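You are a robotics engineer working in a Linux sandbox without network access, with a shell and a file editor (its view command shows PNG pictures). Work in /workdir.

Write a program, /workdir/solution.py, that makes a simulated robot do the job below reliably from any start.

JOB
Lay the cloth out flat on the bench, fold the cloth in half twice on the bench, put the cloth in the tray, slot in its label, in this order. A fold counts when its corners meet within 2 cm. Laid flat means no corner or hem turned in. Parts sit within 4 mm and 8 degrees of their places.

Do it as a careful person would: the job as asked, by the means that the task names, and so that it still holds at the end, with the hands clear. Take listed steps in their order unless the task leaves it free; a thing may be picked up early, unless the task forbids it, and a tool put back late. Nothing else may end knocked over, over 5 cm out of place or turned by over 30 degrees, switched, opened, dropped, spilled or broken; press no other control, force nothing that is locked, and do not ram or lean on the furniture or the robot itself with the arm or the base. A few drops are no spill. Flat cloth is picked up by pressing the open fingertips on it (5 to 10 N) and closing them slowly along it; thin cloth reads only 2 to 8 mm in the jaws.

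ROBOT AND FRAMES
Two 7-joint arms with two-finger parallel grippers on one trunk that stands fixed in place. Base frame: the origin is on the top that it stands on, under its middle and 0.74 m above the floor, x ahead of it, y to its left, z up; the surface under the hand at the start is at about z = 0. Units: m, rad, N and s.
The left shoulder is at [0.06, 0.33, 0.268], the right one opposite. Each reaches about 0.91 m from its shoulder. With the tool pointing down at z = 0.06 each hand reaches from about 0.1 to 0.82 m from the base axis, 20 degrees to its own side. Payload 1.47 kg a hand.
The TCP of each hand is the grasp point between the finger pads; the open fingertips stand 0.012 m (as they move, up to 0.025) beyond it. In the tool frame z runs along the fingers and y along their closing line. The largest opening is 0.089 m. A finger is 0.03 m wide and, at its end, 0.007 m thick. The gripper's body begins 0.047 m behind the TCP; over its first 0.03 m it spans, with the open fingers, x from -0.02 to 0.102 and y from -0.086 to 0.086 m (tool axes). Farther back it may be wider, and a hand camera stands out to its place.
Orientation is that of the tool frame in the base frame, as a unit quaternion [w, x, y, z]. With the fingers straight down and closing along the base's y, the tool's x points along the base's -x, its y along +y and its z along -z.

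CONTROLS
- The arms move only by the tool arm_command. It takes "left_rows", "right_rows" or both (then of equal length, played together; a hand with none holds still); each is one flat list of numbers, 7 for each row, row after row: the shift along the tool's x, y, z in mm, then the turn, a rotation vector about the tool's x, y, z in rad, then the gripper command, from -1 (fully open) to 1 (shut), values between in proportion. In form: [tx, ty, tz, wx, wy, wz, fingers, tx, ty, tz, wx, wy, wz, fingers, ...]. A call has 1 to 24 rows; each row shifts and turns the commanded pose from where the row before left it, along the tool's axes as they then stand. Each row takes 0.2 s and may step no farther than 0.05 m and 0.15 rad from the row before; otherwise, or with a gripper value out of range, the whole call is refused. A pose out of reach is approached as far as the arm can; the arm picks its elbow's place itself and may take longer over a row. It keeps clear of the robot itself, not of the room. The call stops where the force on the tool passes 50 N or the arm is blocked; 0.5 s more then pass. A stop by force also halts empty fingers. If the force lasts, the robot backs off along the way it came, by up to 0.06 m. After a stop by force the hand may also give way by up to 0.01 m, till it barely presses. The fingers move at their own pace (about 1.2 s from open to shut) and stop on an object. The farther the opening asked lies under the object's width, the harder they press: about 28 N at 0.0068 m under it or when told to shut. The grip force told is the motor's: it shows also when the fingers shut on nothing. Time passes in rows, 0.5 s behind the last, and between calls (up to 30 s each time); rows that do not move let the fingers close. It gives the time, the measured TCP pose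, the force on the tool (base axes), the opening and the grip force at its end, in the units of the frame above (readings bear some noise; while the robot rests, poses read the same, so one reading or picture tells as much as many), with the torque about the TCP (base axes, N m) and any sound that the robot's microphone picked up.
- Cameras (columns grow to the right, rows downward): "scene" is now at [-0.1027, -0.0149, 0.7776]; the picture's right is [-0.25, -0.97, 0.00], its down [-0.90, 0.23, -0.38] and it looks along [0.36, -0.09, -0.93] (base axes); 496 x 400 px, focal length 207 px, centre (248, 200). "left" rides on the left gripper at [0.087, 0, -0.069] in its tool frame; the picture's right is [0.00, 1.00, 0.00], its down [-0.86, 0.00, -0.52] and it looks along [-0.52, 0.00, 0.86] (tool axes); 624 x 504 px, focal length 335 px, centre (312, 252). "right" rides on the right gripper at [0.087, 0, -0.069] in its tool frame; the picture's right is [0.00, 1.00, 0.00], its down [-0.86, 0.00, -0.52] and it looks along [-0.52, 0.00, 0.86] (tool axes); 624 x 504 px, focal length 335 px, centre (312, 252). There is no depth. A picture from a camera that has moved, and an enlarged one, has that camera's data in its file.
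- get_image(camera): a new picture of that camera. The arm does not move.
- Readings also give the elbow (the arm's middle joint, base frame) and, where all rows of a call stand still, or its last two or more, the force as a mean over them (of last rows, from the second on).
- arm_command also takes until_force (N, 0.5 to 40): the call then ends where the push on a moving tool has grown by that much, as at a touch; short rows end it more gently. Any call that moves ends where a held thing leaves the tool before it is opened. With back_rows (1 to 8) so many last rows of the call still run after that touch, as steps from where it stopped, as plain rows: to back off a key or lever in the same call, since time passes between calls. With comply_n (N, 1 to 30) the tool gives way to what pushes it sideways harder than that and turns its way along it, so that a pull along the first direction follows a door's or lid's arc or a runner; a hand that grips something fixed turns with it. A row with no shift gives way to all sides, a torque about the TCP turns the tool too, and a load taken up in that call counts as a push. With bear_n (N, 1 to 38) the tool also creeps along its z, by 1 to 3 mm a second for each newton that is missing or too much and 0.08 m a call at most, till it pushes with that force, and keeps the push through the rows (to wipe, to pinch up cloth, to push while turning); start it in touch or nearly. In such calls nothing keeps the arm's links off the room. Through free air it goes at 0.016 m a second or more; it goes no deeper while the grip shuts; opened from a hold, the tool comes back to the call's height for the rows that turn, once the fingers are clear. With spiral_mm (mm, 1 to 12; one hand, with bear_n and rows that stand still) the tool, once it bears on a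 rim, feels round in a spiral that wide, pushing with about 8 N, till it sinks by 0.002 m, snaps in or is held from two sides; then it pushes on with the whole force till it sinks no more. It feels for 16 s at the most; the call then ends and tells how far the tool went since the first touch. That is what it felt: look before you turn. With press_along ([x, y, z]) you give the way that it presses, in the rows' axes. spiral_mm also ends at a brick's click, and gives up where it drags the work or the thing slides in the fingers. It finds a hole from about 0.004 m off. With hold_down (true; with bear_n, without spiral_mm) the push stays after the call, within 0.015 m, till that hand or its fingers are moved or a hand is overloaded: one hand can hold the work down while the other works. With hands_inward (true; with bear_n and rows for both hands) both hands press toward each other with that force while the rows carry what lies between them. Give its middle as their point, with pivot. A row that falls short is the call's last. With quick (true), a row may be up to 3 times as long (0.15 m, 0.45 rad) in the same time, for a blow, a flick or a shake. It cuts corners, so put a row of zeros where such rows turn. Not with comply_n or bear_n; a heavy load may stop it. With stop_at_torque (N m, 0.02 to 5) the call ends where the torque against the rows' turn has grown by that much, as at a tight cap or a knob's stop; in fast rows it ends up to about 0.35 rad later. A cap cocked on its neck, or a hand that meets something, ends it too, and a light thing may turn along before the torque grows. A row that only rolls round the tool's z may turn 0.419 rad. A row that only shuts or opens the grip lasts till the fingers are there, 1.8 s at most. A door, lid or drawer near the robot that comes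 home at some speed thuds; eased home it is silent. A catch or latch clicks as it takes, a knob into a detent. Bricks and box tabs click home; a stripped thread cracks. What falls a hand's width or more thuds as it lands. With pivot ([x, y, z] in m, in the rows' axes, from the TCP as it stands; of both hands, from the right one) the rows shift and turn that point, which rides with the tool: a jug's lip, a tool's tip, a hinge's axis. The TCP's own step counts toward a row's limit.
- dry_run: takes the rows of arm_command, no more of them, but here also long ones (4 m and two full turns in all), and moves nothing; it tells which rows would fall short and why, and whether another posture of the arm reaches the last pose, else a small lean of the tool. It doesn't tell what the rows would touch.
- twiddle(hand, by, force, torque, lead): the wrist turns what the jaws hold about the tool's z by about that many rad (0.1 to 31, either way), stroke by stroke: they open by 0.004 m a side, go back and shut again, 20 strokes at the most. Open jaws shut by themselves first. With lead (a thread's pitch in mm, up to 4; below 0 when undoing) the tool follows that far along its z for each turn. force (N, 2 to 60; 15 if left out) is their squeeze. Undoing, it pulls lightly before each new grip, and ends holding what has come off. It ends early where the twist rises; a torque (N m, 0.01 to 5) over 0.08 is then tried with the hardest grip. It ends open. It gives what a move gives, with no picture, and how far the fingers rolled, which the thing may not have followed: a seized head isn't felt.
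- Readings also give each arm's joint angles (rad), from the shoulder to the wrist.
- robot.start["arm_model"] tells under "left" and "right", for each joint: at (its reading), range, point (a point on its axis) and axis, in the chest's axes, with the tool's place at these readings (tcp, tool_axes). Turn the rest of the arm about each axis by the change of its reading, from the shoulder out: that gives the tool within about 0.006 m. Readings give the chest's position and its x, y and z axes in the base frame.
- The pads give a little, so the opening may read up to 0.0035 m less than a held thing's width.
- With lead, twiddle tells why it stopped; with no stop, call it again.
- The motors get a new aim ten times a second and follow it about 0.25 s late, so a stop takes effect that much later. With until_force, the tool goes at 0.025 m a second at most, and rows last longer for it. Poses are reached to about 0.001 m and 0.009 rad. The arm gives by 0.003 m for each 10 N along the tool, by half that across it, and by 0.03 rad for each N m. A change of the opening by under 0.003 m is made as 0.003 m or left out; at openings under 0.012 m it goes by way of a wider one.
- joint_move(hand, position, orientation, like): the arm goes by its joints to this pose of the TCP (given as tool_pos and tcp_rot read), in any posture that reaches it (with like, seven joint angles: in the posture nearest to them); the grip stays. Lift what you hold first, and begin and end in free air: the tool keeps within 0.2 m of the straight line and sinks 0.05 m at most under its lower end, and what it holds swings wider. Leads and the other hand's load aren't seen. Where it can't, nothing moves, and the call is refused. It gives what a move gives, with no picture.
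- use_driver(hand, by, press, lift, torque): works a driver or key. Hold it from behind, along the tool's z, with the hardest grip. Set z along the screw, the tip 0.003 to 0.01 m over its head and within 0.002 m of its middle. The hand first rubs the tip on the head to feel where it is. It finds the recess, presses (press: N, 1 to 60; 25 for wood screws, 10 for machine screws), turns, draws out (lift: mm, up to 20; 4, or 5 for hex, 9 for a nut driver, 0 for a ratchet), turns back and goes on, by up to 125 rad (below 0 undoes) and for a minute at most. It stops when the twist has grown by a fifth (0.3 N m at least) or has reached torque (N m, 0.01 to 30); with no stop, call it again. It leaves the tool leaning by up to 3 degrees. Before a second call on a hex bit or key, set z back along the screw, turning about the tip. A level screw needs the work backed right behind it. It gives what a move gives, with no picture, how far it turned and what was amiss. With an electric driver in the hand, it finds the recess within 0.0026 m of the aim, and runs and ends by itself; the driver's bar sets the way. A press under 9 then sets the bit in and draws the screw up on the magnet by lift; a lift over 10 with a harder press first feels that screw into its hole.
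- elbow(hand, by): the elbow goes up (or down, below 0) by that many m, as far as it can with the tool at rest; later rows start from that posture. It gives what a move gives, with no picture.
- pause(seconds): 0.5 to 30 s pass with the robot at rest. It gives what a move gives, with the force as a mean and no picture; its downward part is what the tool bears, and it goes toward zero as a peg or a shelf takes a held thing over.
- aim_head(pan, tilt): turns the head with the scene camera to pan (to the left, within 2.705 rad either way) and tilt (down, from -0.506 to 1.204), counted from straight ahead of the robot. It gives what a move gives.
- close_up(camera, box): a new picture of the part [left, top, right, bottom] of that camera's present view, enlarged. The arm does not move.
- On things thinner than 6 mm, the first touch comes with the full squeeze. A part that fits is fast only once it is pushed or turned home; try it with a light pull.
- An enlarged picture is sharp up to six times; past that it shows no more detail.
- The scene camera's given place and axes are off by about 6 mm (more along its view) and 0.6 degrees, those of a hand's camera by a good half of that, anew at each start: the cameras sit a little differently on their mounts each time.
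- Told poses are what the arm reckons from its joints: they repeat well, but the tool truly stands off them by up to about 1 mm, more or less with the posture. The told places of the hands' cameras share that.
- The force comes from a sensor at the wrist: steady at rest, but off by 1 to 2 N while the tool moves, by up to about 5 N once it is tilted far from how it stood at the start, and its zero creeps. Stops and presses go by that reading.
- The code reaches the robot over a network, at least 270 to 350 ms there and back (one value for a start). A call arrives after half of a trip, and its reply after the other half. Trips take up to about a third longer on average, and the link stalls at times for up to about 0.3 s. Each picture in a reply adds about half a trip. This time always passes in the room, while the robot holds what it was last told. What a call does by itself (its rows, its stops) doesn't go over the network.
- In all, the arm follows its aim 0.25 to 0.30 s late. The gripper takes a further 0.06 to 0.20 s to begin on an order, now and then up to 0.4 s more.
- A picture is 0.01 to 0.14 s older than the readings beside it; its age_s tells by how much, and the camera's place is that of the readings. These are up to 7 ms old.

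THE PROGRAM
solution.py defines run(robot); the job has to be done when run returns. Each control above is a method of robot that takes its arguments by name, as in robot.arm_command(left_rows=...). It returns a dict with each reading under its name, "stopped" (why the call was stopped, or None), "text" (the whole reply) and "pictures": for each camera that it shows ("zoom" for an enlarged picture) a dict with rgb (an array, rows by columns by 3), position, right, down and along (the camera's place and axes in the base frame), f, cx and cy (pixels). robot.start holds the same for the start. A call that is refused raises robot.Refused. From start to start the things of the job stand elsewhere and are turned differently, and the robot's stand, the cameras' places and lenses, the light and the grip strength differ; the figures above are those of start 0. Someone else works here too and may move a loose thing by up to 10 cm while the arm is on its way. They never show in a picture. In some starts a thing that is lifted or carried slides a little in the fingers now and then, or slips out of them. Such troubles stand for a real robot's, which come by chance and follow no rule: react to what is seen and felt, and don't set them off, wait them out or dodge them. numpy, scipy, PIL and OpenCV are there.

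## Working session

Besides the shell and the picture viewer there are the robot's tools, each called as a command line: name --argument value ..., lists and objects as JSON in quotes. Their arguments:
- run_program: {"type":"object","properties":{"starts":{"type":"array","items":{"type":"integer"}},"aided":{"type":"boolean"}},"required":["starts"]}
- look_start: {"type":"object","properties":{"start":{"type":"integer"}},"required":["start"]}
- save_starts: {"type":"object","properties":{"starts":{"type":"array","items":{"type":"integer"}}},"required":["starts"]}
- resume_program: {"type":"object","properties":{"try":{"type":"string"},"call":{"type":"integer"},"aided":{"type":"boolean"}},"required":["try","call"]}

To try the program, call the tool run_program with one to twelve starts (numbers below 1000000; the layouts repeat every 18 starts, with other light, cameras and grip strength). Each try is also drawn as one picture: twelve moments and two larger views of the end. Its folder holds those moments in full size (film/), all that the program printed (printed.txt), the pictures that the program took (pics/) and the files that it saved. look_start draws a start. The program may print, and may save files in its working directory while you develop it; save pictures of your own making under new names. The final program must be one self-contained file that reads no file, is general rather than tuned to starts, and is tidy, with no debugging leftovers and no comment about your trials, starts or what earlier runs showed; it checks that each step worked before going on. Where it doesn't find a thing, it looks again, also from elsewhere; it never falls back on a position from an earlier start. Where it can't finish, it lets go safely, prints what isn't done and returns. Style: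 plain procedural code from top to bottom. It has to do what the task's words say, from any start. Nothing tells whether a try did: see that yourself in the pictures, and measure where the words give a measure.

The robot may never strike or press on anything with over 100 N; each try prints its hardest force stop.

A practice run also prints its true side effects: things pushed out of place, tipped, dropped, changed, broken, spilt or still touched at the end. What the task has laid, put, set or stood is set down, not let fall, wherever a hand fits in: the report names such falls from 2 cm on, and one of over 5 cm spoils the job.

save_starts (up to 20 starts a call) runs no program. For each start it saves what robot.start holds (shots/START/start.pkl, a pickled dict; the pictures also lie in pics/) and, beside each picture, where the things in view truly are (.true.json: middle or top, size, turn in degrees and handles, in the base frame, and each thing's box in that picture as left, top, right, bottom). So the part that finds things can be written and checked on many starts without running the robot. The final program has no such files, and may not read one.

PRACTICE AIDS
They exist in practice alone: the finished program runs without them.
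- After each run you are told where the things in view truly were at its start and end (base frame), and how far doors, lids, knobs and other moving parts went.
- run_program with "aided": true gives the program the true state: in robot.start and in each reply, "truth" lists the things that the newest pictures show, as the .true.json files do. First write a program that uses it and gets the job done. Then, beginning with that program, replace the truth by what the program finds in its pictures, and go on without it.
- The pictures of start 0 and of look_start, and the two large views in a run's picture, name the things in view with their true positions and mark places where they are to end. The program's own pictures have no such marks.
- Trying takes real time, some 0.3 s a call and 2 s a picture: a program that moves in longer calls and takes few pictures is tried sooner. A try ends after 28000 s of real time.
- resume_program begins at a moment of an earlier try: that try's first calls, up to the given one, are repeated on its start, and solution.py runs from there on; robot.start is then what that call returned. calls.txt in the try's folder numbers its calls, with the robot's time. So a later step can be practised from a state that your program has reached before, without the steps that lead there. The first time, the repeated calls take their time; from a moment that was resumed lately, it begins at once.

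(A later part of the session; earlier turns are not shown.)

```bash
cd /workdir/src; ls; cat mk.sh pp.sh fin.sh; wc -l *.py; cat d_cloth.py
```

```text
a_base.py
b_see.py
c_find.py
d_cloth.py
dbg.py
e_label.py
f_main.py
fin.sh
mk.sh
off.py
old_d_cloth.txt
pp.sh
t_all.py
t_begin.py
t_c.py
t_c2.py
t_c3.py
t_c4.py
t_c5.py
t_c6.py
t_c7.py
t_cloth.py
t_cyc.py
t_d.py
t_drop.py
t_e1.py
t_f.py
t_flat.py
t_g.py
t_h.py
t_j.py
t_l.py
t_lab.py
t_lab0.py
t_lab1.py
t_lab2.py
t_land.py
t_none.py
t_p.py
t_pick.py
t_q.py
t_r.py
t_s.py
t_s2.py
t_s3.py
t_t.py
t_two.py
t_u.py
t_w.py
t_x.py
#!/bin/bash
cd /workdir/src; cat a_base.py b_see.py c_find.py d_cloth.py e_label.py f_main.py dbg.py t_begin.py "$@" > ../solution.py
#!/bin/bash
# pp.sh main.py 'PARAMS'
echo "$2" > /tmp/par.py; /workdir/src/mk.sh /tmp/par.py $1
#!/bin/bash
cd /workdir/src; cat a_base.py b_see.py c_find.py d_cloth.py e_label.py f_main.py | grep -v '#DBG' > ../solution.py
python3 -m pyflakes ../solution.py 2>/dev/null; wc ../solution.py
   225 a_base.py
   251 b_see.py
    59 c_find.py
   319 d_cloth.py
   120 dbg.py
   184 e_label.py
    97 f_main.py
    15 off.py
    10 t_all.py
    11 t_begin.py
    43 t_c.py
    46 t_c2.py
    37 t_c3.py
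    42 t_c4.py
    42 t_c5.py
    43 t_c6.py
    54 t_c7.py
     4 t_cloth.py
    61 t_cyc.py
     8 t_d.py
    18 t_drop.py
    32 t_e1.py
     6 t_f.py
    31 t_flat.py
     6 t_g.py
     4 t_h.py
    22 t_j.py
    20 t_l.py
     6 t_lab.py
    11 t_lab0.py
    27 t_lab1.py
    31 t_lab2.py
    30 t_land.py
     1 t_none.py
    30 t_p.py
    29 t_pick.py
     6 t_q.py
    10 t_r.py
    29 t_s.py
    25 t_s2.py
    28 t_s3.py
    36 t_t.py
     9 t_two.py
    53 t_u.py
    31 t_w.py
     9 t_x.py
  2211 total


# ---------------------------------------------------------------- handling cloth

def work_place():
    """The middle of the free bench beside the tray, where both hands reach."""
    return np.array([0.39, min(state["tray"][1] - 0.32, 0.0)])


def pair(middle, z, ahead, half, side=0.0, lean=0.0, tilt=0.0):
    """Both hands abreast, facing the heading `ahead`, their cameras turned outward by `side` degrees."""
    return {h: (at(middle + SIDE[h] * half * axes(ahead)[1], z), down(ahead + SIDE[h] * side, outward, SIDE[h] * tilt))
            for h, outward in zip(BOTH, np.broadcast_to(lean, 2))}


def with_jaws(stop, opening):
    return {hand: (*goal, opening) for hand, goal in stop.items()}


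def half_apart():
    return np.linalg.norm((pose("left")[0] - pose("right")[0])[:2]) / 2


def tension():
    """How hard the cloth draws the two hands together."""
    pull = np.subtract(state["now"]["right_wrist_force"], state["now"]["left_wrist_force"]) / 2
    return pull @ unit(pose("left")[0] - pose("right")[0])


def pinch(hands, opening, force=7, tries=1, back=(0.0, 0.0, 0.0)):
    """Press on the cloth and close along it; the finger on the side `back` stays put. Gives whether the hands hold."""
    free = {hand: twist(hand) for hand in hands}
    for hand in hands:
        touch(hand, 0.0)
    bear_evenly(free, opening, force, tries)
    steps = list(np.linspace(opening, 0.012, 2 + int(opening / 0.015))) + [0.0] * 3
    play({h: [(pose(h)[0] + np.multiply(back, opening - max(w, 0.008)) / 2, pose(h)[1], w) for w in steps]
          for h in hands}, bear_n=force)
    if max(map(width, hands)) > 0.014:
        dbg("STALL", width("left"), width("right"))  #DBG
        play({h: [(*pose(h), 0.0)] * 8 for h in hands}, bear_n=5)
    return all(map(holds, hands))


def unpinch(hands, opening, back=(0.0, 0.0, 0.0)):
    """Open the hands as they press, which lays what they hold flat again; the finger on the side `back` stays put."""
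    play({h: [(pose(h)[0] - np.multiply(back, max(w - 0.008, 0.0)) / 2, pose(h)[1], w) for w in np.linspace(0.0, opening, 8)]
          for h in hands}, bear_n=10)
    set_jaws(hands, opening)
    rise(hands, 0.115, 0.015)


def see_from(hand, z=0.002):
    """What a hand sees of the cloth's outline from where it stands."""
    outline = cloth_outline(snap(hand), z)[0]
    if outline is None:
        raise Trouble("the cloth was not where it had been seen")
    return outline


def reach(outline, origin, way, beside=0.015):
    """How far an outline extends along a ray."""
    local = outline - origin
    return (local[np.abs(local @ [way[1], -way[0]]) < beside] @ way).max(initial=-CLOTH)


def has_size(outline, length, breadth, slack):
    """Whether an outline is a full rectangle of about this size."""
    quad = corners(outline)
    lengths = np.sort(sides(quad))
    return (np.abs(lengths - [breadth, breadth, length, length]).max() < slack
            and area(outline) > 0.85 * lengths[:2].mean() * lengths[2:].mean())


def is_flat(outline):
    return area(outline) > 0.96 * CLOTH ** 2 and sides(corners(outline)).min() > 0.955 * CLOTH


def is_strip(outline):
    return has_size(outline, CLOTH + 0.012, CLOTH / 2 + 0.006, 0.022)


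def is_packet(outline):
    return has_size(outline, CLOTH / 2 + 0.011, CLOTH / 2 + 0.005, 0.02)


# ---------------------------------------------------------------- laying flat

def draw_open(outline):
    """Press on the edge that lies open and draw the cloth along by it, which pulls its pleats out."""
    quad = corners(outline)
    edge = heading(quad[1] - quad[2])
    grip = (quad[1] + quad[2]) / 2 - 0.025 * axes(edge)[1]
    move({"right": (at(grip, 0.12), down(-30), 0.0)}, {"right": (at(grip, 0.055), down(-30))})
    touch("right", 0.0)
    x, y = work_place()
    drag("right", [([x + 0.02, grip[1] + 0.04], -edge / 2), ([x + 0.01, grip[1] + 0.14], -edge), ([x - 0.02, y + 0.13], -edge)])
    rise(["right"], 0.10)
    return see_cloth(work_place())


def far_corners(ahead):
    """Each hand looks at the far corner of the cloth on its side. Gives their middle, distance and heading."""
    u, v = axes(ahead)
    left, right = (corner(see_from(hand), u, SIDE[hand] * v) for hand in BOTH)
    dbg("far corners", mm(right), mm(left), "hands", mm(pose("right")[0]), mm(pose("left")[0]), "true", truth() and mm(truth()["own_corners"]))  #DBG
    return (left + right) / 2, np.linalg.norm(left - right), heading(left - right) - 90


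def hang(outline):
    """Pinch up the two far corners and hold the cloth taut between them. Gives where the hands stand."""
    quad = corners(outline)
    middle, length, ahead = quad[:2].mean(0), sides(quad)[0], heading(quad[1] - quad[0]) - 90
    above = pair(middle - 0.005 * axes(ahead)[0], 0.09, ahead, length / 2 - 0.024)
    move({"right": (above["right"][0] + [0, 0, 0.03], above["right"][1], OPEN)})
    move(with_jaws(above, OPEN))
    found, length, ahead = far_corners(ahead)
    if np.linalg.norm(found - middle) > 0.02:
        raise Trouble("the cloth was not where it had been seen")
    set_jaws(BOTH, 0.03)
    move(pair(found - 0.005 * axes(ahead)[0], 0.036, ahead, length / 2 - 0.024), step=0.02)
    if not pinch(BOTH, 0.03):
        raise Trouble("the cloth was not gripped")
    middle, half = (pose("left")[0] + pose("right")[0])[:2] / 2, half_apart() + 0.0015
    top = work_place() + [0.07, 0.0]
    turned = -58 * top[1]
    move(pair(middle, 0.06, ahead, half), pair(top, 0.335, turned, half), step=0.025)
    dpull("lifted")  #DBG
    for _ in range(8):
        if not all(map(holds, BOTH)):
            raise Trouble("a corner of the cloth slipped out")
        if tension() > 1.5:
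            break
        half += 0.0015
        move(pair(top, 0.335, turned, half))
        dpull("widened")  #DBG
    return top, turned, half


def set_corners_down(middle, ahead, half):
    """Press the held corners down and open the hands outward, which smooths the corners out."""
    v = at(axes(ahead)[1], 0)
    move(pair(middle, 0.029, ahead, half - 0.004), step=0.005)
    play({h: [(*pose(h), 0.0)] * 4 for h in BOTH}, bear_n=3)
    play({h: [(pose(h)[0] + SIDE[h] * 0.011 * k * v, pose(h)[1], 0.03 * k) for k in (0.25, 0.5, 0.75, 1)]
          for h in BOTH}, bear_n=3)
    if T("SEE", 0): far_corners(ahead)  #DBG
    rise(BOTH, 0.08, 0.015)
    if T("SEE", 0): far_corners(ahead)  #DBG
    park_left()


def spread(outline):
    """Hang the cloth by two corners, so that it falls open, and lay it down at full length."""
    top, ahead, half = hang(outline)
    u = axes(ahead)[0]
    move(*[pair(top + forth * u, z, ahead, half)
           for forth, z in ((-0.15, 0.32), (-0.15, 0.28), (-0.03, 0.13), (0.05, 0.06), (0.085, 0.036))], step=0.02)
    set_corners_down(top + 0.085 * u, ahead, half)
    return see_cloth(work_place())


def lay_flat(outline):
    return draw_open(outline) if centre(outline)[1] < work_place()[1] - 0.12 else spread(outline)


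# ---------------------------------------------------------------- folding

def lay_lower_half(top, turned, half):
    """Lay the lower half of the hanging cloth down, anew if it pleats. Gives the middle and heading of its far edge."""
    u = axes(turned)[0]
    for _ in range(3):
        move(*[pair(top - back * u, z, turned, half) for back, z in T('LAY', ((-0.03, 0.32), (-0.02, 0.29), (0.185, 0.135), (0.165, 0.105)))], step=0.015)
        middle, length, ahead = far_corners(turned)
        if abs(length - CLOTH) < 0.013 and abs(ahead - turned) < 6:
            return middle, ahead
        say("PLEAT", mm(length), ahead - turned)  #DBG
        move(pair(top - 0.12 * u, 0.26, turned, half), pair(top, 0.335, turned, half), step=0.02)
        call("pause", seconds=1.0)
    raise Trouble("the cloth did not lie down smoothly")


def first_fold(outline):
    """Hang the cloth by two corners, lay its lower half down, and bring the corners onto the other two."""
    top, turned, half = hang(outline)
    middle, ahead = lay_lower_half(top, turned, half)
    for short in (0.07, 0.03, 0.0):
        if short < 0.07:
            middle, _, ahead = far_corners(turned)
        u, v = axes(ahead)
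        middle = middle - (short + T("F1U", 0.005)) * u + T("F1V", -0.002) * v
        move(pair(middle, TIPS + max(0.01, 0.004 + 0.7 * short), ahead, half), step=0.012)
    dpull("over")  #DBG
    if T("SEE", 0): far_corners(turned)  #DBG
    set_corners_down(middle, ahead, half)
    return see_cloth(middle - 0.07 * u, 0.28)


def turn_strip(outline):
    """Press on the middle of the folded strip and turn it till it points ahead."""
    quad = corners(outline)
    middle, ahead = quad.mean(0), heading(quad[1] - quad[0]) - 90
    move({"right": (at(middle, 0.10), down(ahead), 0.07)}, {"right": (at(middle, 0.04), down(ahead))})
    touch("right", -0.005)
    goal = work_place() + [0.02, 0.06]
    drag("right", [(middle + [0.02, 0], 90 - ahead), (goal, 90 - ahead)], 0.015)
    rise(["right"], 0.10)
    return see_cloth(goal, 0.28)


def grip_middle(outline, shift, opening):
    """Pinch up a ridge across the middle of the strip. Gives where the hands stand."""
    quad = corners(outline)
    middle, ahead = quad.mean(0), heading(quad[1] - quad[2])
    u, v = axes(ahead)
    move({"right": (*pair(middle, 0.115, ahead, 0.085, 90, 12)["right"], 0.06)})
    move(with_jaws(pair(middle, 0.115, ahead, 0.055, 90, 12), 0.06))
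    left, right = see_from("left", 0.003), see_from("right", 0.005)
    far, near = corner(left, u, v), corner(left, -u, v)
    origin = (far + near) / 2
    if np.linalg.norm(origin - quad[1:3].mean(0)) > 0.025:
        raise Trouble("the cloth was not where it had been seen")
    u, v = axes(heading(far - near))
    ends = (origin + (reach(left, origin, v) - T('ML', 0.022)) * v + (shift + T('SL', 0.0)) * u,
            origin - (reach(right, origin, -v) - 0.016) * v + (shift + T('SR', 0.0025)) * u)
    middle, half, ahead = np.mean(ends, 0), np.linalg.norm(ends[0] - ends[1]) / 2, heading(ends[0] - ends[1]) - 90
    move(*[with_jaws(pair(middle, z, ahead, half, 90, (4, 11)), opening) for z in (0.07, 0.042)], step=0.02)
    pinch(BOTH, opening, 12, 4)
    say("ridge", [mm(width(h)) for h in BOTH], mm(shift), mm(opening)); prelift()  #DBG
    return middle, ahead, half_apart() - 0.001


def second_fold(outline):
    """Lift the strip by its middle, so that its ends hang together, and lay it down."""
    for shift, opening in T("GRIPS", ((0.0, 0.067), (0.0, 0.069), (0.001, 0.06), (-0.001, 0.067), (0.001, 0.062), (0.0, 0.056))):
        middle, ahead, half = grip_middle(outline, shift, opening)
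        if all(holds(hand) and width(hand) < PROPPED for hand in BOTH):
            break
        unpinch(BOTH, opening + 0.01)
    else:
        raise Trouble("the middle of the strip could not be gripped")
    move(*[pair(middle, z, ahead, half, 90, (4, 11)) for z in (0.05, 0.185)], step=0.015)
    if not all(map(holds, BOTH)):
        raise Trouble("the cloth slipped out")
    u, tilt = axes(LANDING)[0], 42
    end = np.array([0.41, min(state["tray"][1] - 0.27, -0.10)])
    way, turn = end - 0.16 * u - middle, LANDING - ahead
    move(*[pair(middle + way * share, 0.185 - 0.01 * share, ahead + turn * share, half, 90, (8, 14), tilt * part)
           for share, part in ((0.2, 0.6), (0.6, 1.0), (1.0, 1.0))], step=0.015)
    aside = T("ASIDE", 0.015) * axes(LANDING)[1]
    move(*[pair(end - short * u + aside * (short < 0.1), z, LANDING, half, 90, (8, 14), tilt)
           for short, z in ((0.145, 0.135), (0.06, 0.09), (0.022, 0.06), (0.0, 0.044))], step=0.012)
    end = end + aside
    play({h: [(*pose(h), 0.016)] * 3 for h in BOTH})
    move(*[pair(end + 0.025 * u, z, LANDING, half, 90, (8, 14), tilt) for z in (0.063, 0.14)], step=0.015)
    swing_to("left", *overlook("left", state["tray"][:2] + [0.03, 0], 0.25))
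    swing_to("right", *overlook("right", end - 0.065 * u, 0.25))
    return see_cloth(end - 0.065 * u, 0.25)


# ---------------------------------------------------------------- into the tray

def trailing(tips, z, way, tilt):
    """The left hand over a place for its tips, its jaws closing along the heading `way`, its wrist tilted that way."""
    return {"left": (at(tips + TIPS * np.sin(np.radians(tilt)) * axes(way)[0], z), down(way - 90, 0, -tilt))}


def fold_edge(outline):
    """The middle of the packet's folded edge, and the heading that this edge faces."""
    quad = corners(outline, LANDING)
    dbg("packet", mm(sides(quad)), "%.4f" % area(outline))  #DBG
    ahead = heading(quad[1] - quad[0]) - 90
    u = axes(ahead)[0]
    origin = quad[:2].mean(0) - 0.05 * u
    return origin + reach(outline, origin, u) * u, ahead


def scoop(seen, ahead):
    """Set one finger on the packet's fold and slide the other under it. Gives where the tips are, and their heading."""
    for depth in (0.016, 0.02, 0.024):
        move(with_jaws(trailing(seen - 0.045 * axes(ahead)[0], 0.15, ahead, 0), OPEN))
        edge, ahead = fold_edge(see_from("left", 0.006))
        if np.linalg.norm(edge - seen) > 0.025:
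            raise Trouble("the cloth was not where it had been seen")
        u = axes(ahead)[0]
        seen, tips = edge, edge + (0.015 - depth) * u
        move(*[with_jaws(trailing(tips, z, ahead, 3.5), 0.03) for z in (0.07, 0.05)], step=0.02)
        gripped = pinch(["left"], 0.03, 12, 3, at(-u, 0))
        say("scoop %.1f" % (1000 * width("left")))  #DBG
        if gripped:
            return tips, ahead
        unpinch(["left"], 0.034, at(-u, 0))
    raise Trouble("the packet was not gripped")


def put_in_tray(outline):
    """Scoop the packet up by its fold, and draw it over the rim with its end trailing."""
    park_right()
    park_left()
    find_tray([state["tray"][:2]])
    tips, ahead = scoop(*fold_edge(outline))
    facing = 90 + wrap(state["tray"][2], 90)
    move(trailing(tips - 0.02 * axes(ahead)[0], 0.05, ahead, 0),
         *[trailing(state["tray"][:2] + forth * axes(facing)[0], z, facing, tilt) for forth, z, tilt in (
             (-0.17, 0.135, -10), (-0.03, 0.145, -15), (-0.015, 0.12, -15), (0.04, 0.08, -5), (0.067, 0.05, 0))], step=0.012)
    set_jaws(["left"], 0.026)
    rise(["left"], 0.12, 0.012)
    park_left()
    pack("in tray", axes(facing)[0])  #DBG


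def is_in_tray():
    """Whether the left hand sees the folded cloth lie within the tray's walls."""
    outline = cloth_outline(snap("left"), 0.02, 0.62)[0]
    if outline is None:
        return False
    offsets = (corners(outline) - state["tray"][:2]) @ np.transpose(axes(state["tray"][2]))
    dbg("in tray?", mm(offsets), mm(sides(corners(outline))), "%.4f" % area(outline))  #DBG
    return np.abs(offsets).max() < 0.11
```

```bash
cd /workdir/src; cat f_main.py; cat dbg.py; cat t_none.py t_cloth.py
```

```text
# ---------------------------------------------------------------- the job

def let_go():
    """Set down whatever the hands hold, open them, and lift them clear."""
    hands = [hand for hand in BOTH if holds(hand)]
    if hands:
        play(route([{h: (at(pose(h)[0], 0.012), pose(h)[1]) for h in hands}], 0.005), until_force=3)
    for hand in BOTH:
        set_jaws([hand], min(width(hand) + 0.025, OPEN))
    for _ in range(3):
        if not play(route([{h: (at(pose(h)[0], max(pose(h)[0][2], 0.16)), pose(h)[1]) for h in BOTH}], 0.015)):
            break


def next_step(outline, done):
    """Take the cloth one step further from the shape that it has. Gives its new outline; None once it is in the tray."""
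    if is_flat(outline):
        done[:] = STEPS[:1]
        dbgt("flat")  #DBG
        return first_fold(outline)
    if done and is_strip(outline):
        done[:] = STEPS[:2]
        lengths = sides(corners(outline))
        if lengths[0] < lengths[1]: strip("strip")  #DBG
        return turn_strip(outline) if lengths[0] > lengths[1] else second_fold(outline)
    if len(done) >= 2 and is_packet(outline):
        done[:] = STEPS[:3]
        pack("packet", axes(LANDING)[0], "right"); peek(outline)  #DBG
        put_in_tray(outline)
        return None if is_in_tray() else see_cloth(work_place())
    dbgt("not flat"); (say if done else dbg)("not flat", mm(sides(corners(outline))), "%.4f" % area(outline))  #DBG
    if T("STRICT", 1) and len(done): raise KeyError("odd shape")  #DBG
    done.clear()
    return lay_flat(outline)


def look_again(outline):
    find_tray([state["tray"][:2]])
    swing_to("right", *overlook("right", centre(outline), 0.33))
    return see_cloth(centre(outline))


def do_cloth(done):
    outline, lost = look_round(), False
    for _ in range(T("CTRIES", 20)):
        try:
            outline, lost = look_again(outline) if lost else next_step(outline, done), False
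        except (Trouble, state["robot"].Refused) as trouble:
            print("Trying again: %s." % trouble)
            let_go()
            lost = True
        if outline is None:
            done[:] = STEPS[:4]
            return
    raise Trouble("the cloth did not take the shape that it should")


def do_label(done):
    lost = False
    for _ in range(T("LTRIES", 12)):
        try:
            if lost:
                park_right()
            card, lost = see_card(), False
            if card is not None:
                slot_label(draw_label(card))
                continue
            label = see_label()
            if is_seated(*label):
                dcard("end")  #DBG
                done[:] = STEPS
                return
            regain_label(*label)
        except (Trouble, state["robot"].Refused) as trouble:
            print("Trying again: %s." % trouble)
            dcard("trouble")  #DBG
            let_go()
            lost = True
    raise Trouble("the label could not be slotted in")


def begin(robot):
    state.update(robot=robot, now=dict(robot.start), opening={h: robot.start[h + "_grip_width"] for h in BOTH},
                 mount={camera: np.zeros(6) for camera in ("left", "right", "scene")}, misfit=dict.fromkeys(BOTH, 0.9))


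def run(robot):
    begin(robot)
    done = []
    try:
        do_cloth(done)
        do_label(done)
    except (Trouble, robot.Refused) as trouble:
        let_go()
        print("Gave up: %s. Not done: %s." % (trouble, "; ".join(STEPS[len(done):])))


def dbg(*a):
    np.set_printoptions(precision=4, suppress=True, linewidth=200)
    with open("log.txt", "a") as f: print("[%.0f]" % state["now"]["time"], *a, file=f)
def say(*a):
    dbg(*a); print(*a)
def truth(name="cloth"):
    t = state["now"].get("truth")
    if not t: return None
    for x in (t["things"] if isinstance(t, dict) else t):
        if x["name"] == name: return x
def mm(a):
    return (np.array(a) * 1000).round().astype(int).tolist()
def dbgt(tag):
    c = truth()
    if c:
        C = np.array(c["own_corners"]); D = np.linalg.norm(C[:, None] - C[None], axis=2)
        others = [(mm(t["centre"]), t["yaw"]) for t in state["now"]["truth"] if t["name"] in ("tray", "label card") and "centre" in t]
        if others != state.get("others", others): dbg("OTHERS", state["others"], "->", others)
        state["others"] = others
        dbg("  TRUE", tag, "open %.2f top %.3f" % (c["lies_open"], c["top_z"]), mm(C), "sides", mm(sides(C)), "max %.0f" % (D.max() * 1000))
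def dzoom(hand, view, point, w):
    u, v = project(view, point); h = w * 0.7
    H, W = view["rgb"].shape[:2]
    u = np.clip(u, w / 2 + 1, W - 1 - w / 2); v = np.clip(v, h / 2 + 1, H - 1 - h / 2)
    return prepare(call("close_up", camera=hand, box=[int(u - w / 2), int(v - h / 2), int(u + w / 2), int(v + h / 2)])["pictures"]["zoom"], hand)
def dhand(tag, hands=BOTH):
    n = state["now"]
    for h in hands: dbg("  ", tag, h, n[h + "_tool_pos"], "F", n[h + "_wrist_force"], "w", n[h + "_grip_width"], "q", n[h + "_joint angles"])
def rel(tag):
    C = np.array(truth()["own_corners"]); D = np.linalg.norm(C[:, None] - C[None], axis=2)
    say("%-10s" % tag, "mean", mm(C.mean(0)), "rel", mm(C - C.mean(0)), "pairs %.0f %.0f max %.0f top %.0f" % (D[0, 3] * 1000, D[1, 2] * 1000, D.max() * 1000, truth()["top_z"] * 1000))
def dpull(tag):
    l, r = pose("left")[0], pose("right")[0]; d = unit(l - r); n = state["now"]
    dbg("   %s apart %.1f pull %.1f %.1f w %.1f %.1f z %.0f %.0f" % (tag, np.linalg.norm(l - r) * 1000, -np.dot(n["left_wrist_force"], d), np.dot(n["right_wrist_force"], d), width("left") * 1000, width("right") * 1000, l[2] * 1000, r[2] * 1000))
def strip(tag):
    if not truth(): return
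    C = np.array(truth()["own_corners"]); v = unit((C[1] + C[2] - C[0] - C[3])[:2]); u = np.array([v[1], -v[0]])
    e = lambda a, b: mm([(C[a] - C[b])[:2] @ u, (C[a] - C[b])[:2] @ v])
    say("%-10s" % tag, "top-bottom (ahead, left): right", e(0, 3), "left", e(1, 2), "len", mm(sides(C)[[0, 2]]), "top %.0f" % (truth()["top_z"] * 1000))
_call = call
def call(control, **args):
    reply = _call(control, **args)
    if state.get("trace") is not None and control == "arm_command":
        o, u, v = state["trace"]; out = []
        for h in BOTH:
            p, r = pose(h); n = state["now"]
            out.append("%s u %.1f v %.1f z %.1f roll %.0f yaw %.0f Fu %.1f Fv %.1f Fz %.1f w %.1f" % (h[0], (p[:2] - o) @ u * 1000, (p[:2] - o) @ v * 1000, p[2] * 1000, r[:2, 2] @ u * 1000, r[:2, 0] @ u * 1000,
                       np.dot(n[h + "_wrist_force"][:2], u), np.dot(n[h + "_wrist_force"][:2], v), n[h + "_wrist_force"][2], width(h) * 1000))
        dbg(" | ".join(out))
    return reply
def dry(*stops):
    rows = {}
    for hand in stops[0]:
        place, turn = pose(hand); rows[hand + "_rows"] = []
        for stop in stops:
            p, r = stop[hand][:2]
            rows[hand + "_rows"] += [*(turn.T @ (p - place) * 1000), *Rotation.from_matrix(turn.T @ r).as_rotvec(), float(np.clip(1 - 2 * state["opening"][hand] / OPEN, -1, 1))]
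            place, turn = p, r
    return state["robot"].dry_run(**{k: [float(x) for x in r] for k, r in rows.items()})["text"]
def local(tag, u, cam="left"):
    if not state["robot"].start.get("truth"): return
    if cam != "right": snap(cam)
    if not truth(): return say(tag, "cloth not in view")
    C = np.array(truth()["own_corners"]); D = np.linalg.norm(C[:, None] - C[None], axis=2); R = C - C.mean(0)
    say("%-8s" % tag, "along", mm(R[:, :2] @ u), "lat", mm(R[:, :2] @ [-u[1], u[0]]), "z", mm(R[:, 2]), "rot %.0f max %.0f top %.0f" % ((R[0] - R[1] + R[3] - R[2])[:2] @ [-u[1], u[0]] * 500, D.max() * 1000, truth()["top_z"] * 1000))
def T(name, default):
    return globals().get("PAR", {}).get(name, default)
def dcard(tag):
    n = state["now"]; p, r = pose("left")
    if state["robot"].start.get("truth") and not tag.startswith(("feel", "gripped")): snap("left")
    c = truth("label card")
    dbg(tag, "w %.1f" % (width("left") * 1000), "tcp", (p * 1000).round(1), "elbow", mm(n["left_elbow"]), "" if not c else ("card", mm(c["centre"]), "in tool", mm(r.T @ (c["centre"] - p)), c["yaw"], c["tilt"], mm(c["foot_top_z"])))
    if c and tag == "end": say("card", mm(c["centre"]), c["yaw"], c["tilt"])
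def dlabel(label):
    c = truth("label card")
    if c: dbg("label err", mm(label[0] - 0.011 * label[1][:, 1] - c["centre"]), "yaw %.0f/%.0f" % (heading(label[1][:, 0]), c["yaw"]), "tilt %.0f/%.0f" % (np.degrees(np.arccos(label[1][2, 2])), c["tilt"]))
def pack(tag, u, cam="left"):
    if not state["robot"].start.get("truth"): return
    if cam == "both": snap("right")
    if cam != "right": snap("left")
    if not truth(): return say(tag, "cloth not in view")
    C = np.array(truth()["own_corners"]); D = np.linalg.norm(C[:, None] - C[None], axis=2); R = (C - C.mean(0)) * 1000
    a, l = R[:, :2] @ u, R[:, :2] @ [-u[1], u[0]]
    if tag == "hang": a = R[:, 2]
    say("%-8s" % tag, "al", a.round().astype(int).tolist(), "lat", l.round().astype(int).tolist(),
        "| outer %.0f inner %.0f gap %.0f rot %.0f m %.0f MAX %.0f top %.0f" % (a[1] - a[0], a[2] - a[3], (a[0] + a[1] - a[2] - a[3]) / 2, (l[0] - l[1] + l[3] - l[2]) / 2, l[0] - l[1] - l[3] + l[2], D.max() * 1000, truth()["top_z"] * 1000))
def prelift():
    if not state["robot"].start.get("truth") or not T("PRE", 0): return
    views = {h: snap(h) for h in BOTH}
    tips = {h: (pose(h)[0] + TIPS * pose(h)[1][:, 2])[:2] for h in BOTH}
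    v = unit(tips["left"] - tips["right"]); u = np.array([v[1], -v[0]])
    C = (tquad() - tips["left"]) @ np.array([u, v]).T * 1000
    say("prelift  along", C[:, 0].round().astype(int).tolist(), "lat", C[:, 1].round().astype(int).tolist(), "| outer %.0f inner %.0f" % (C[0, 0] + C[1, 0], C[3, 0] + C[2, 0]))
    for h in BOTH:
        o = cloth_outline(views[h], 0.004)[0]
        dbg("   ", h, [mm((corner(o, u * s, v * t) - tips["left"]) @ np.array([u, v]).T) for s, t in ((1, 1), (-1, 1), (1, -1), (-1, -1))])
def landings(end, half):
    u, v = axes(LANDING)
    for name, V in T("LV", []):
        def stop(s, z, t=42, side=0.0, yaw=0.0, wide=0.0): return pair(end - s * u + side * v, z, LANDING + yaw, half + wide, 90, (8, 14), t)
        path = V.get("PATH", ((0.16, 0.175), (0.145, 0.135), (0.06, 0.09), (0.022, 0.06), (0.0, 0.044)))
        try:
            move(stop(*path[0]), step=0.015)
            move(*[stop(*p) for p in path[1:]], step=V.get("STEP", 0.012))
            pack(name, u)
            move(stop(0.04, 0.09), stop(0.12, 0.15), stop(0.14, 0.18), step=0.02)
        except Trouble as t: say(name, t)
    if T("LV", []): move(pair(end - 0.16 * u, 0.175, LANDING, half, 90, (8, 14), 42), step=0.015)
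def peek(outline):
    if not T("PEEK", 0): return
    c = corners(outline, LANDING)[3]
    for name, place, turn in (("top", at(c + axes(0)[0] * -0.02, 0.10), down(0)), ("side", at(c + axes(-60)[0] * 0.075, 0.075), down(-60, 35))):
        try:
            swing_to("right", place + [0, 0, 0.06], turn); move({"right": (place, turn, OPEN)})
            v = snap("right"); dzoom("right", v, at(c, 0.003), 160)
            dbg("peek", name, np.array(truth()["own_corners"]).round(4).tolist() if truth() else None)
        except (Trouble, state["robot"].Refused) as t: say("peek", name, t)
    rise(["right"], 0.2)


def run(robot):
    begin(robot)
    do_cloth([])
```

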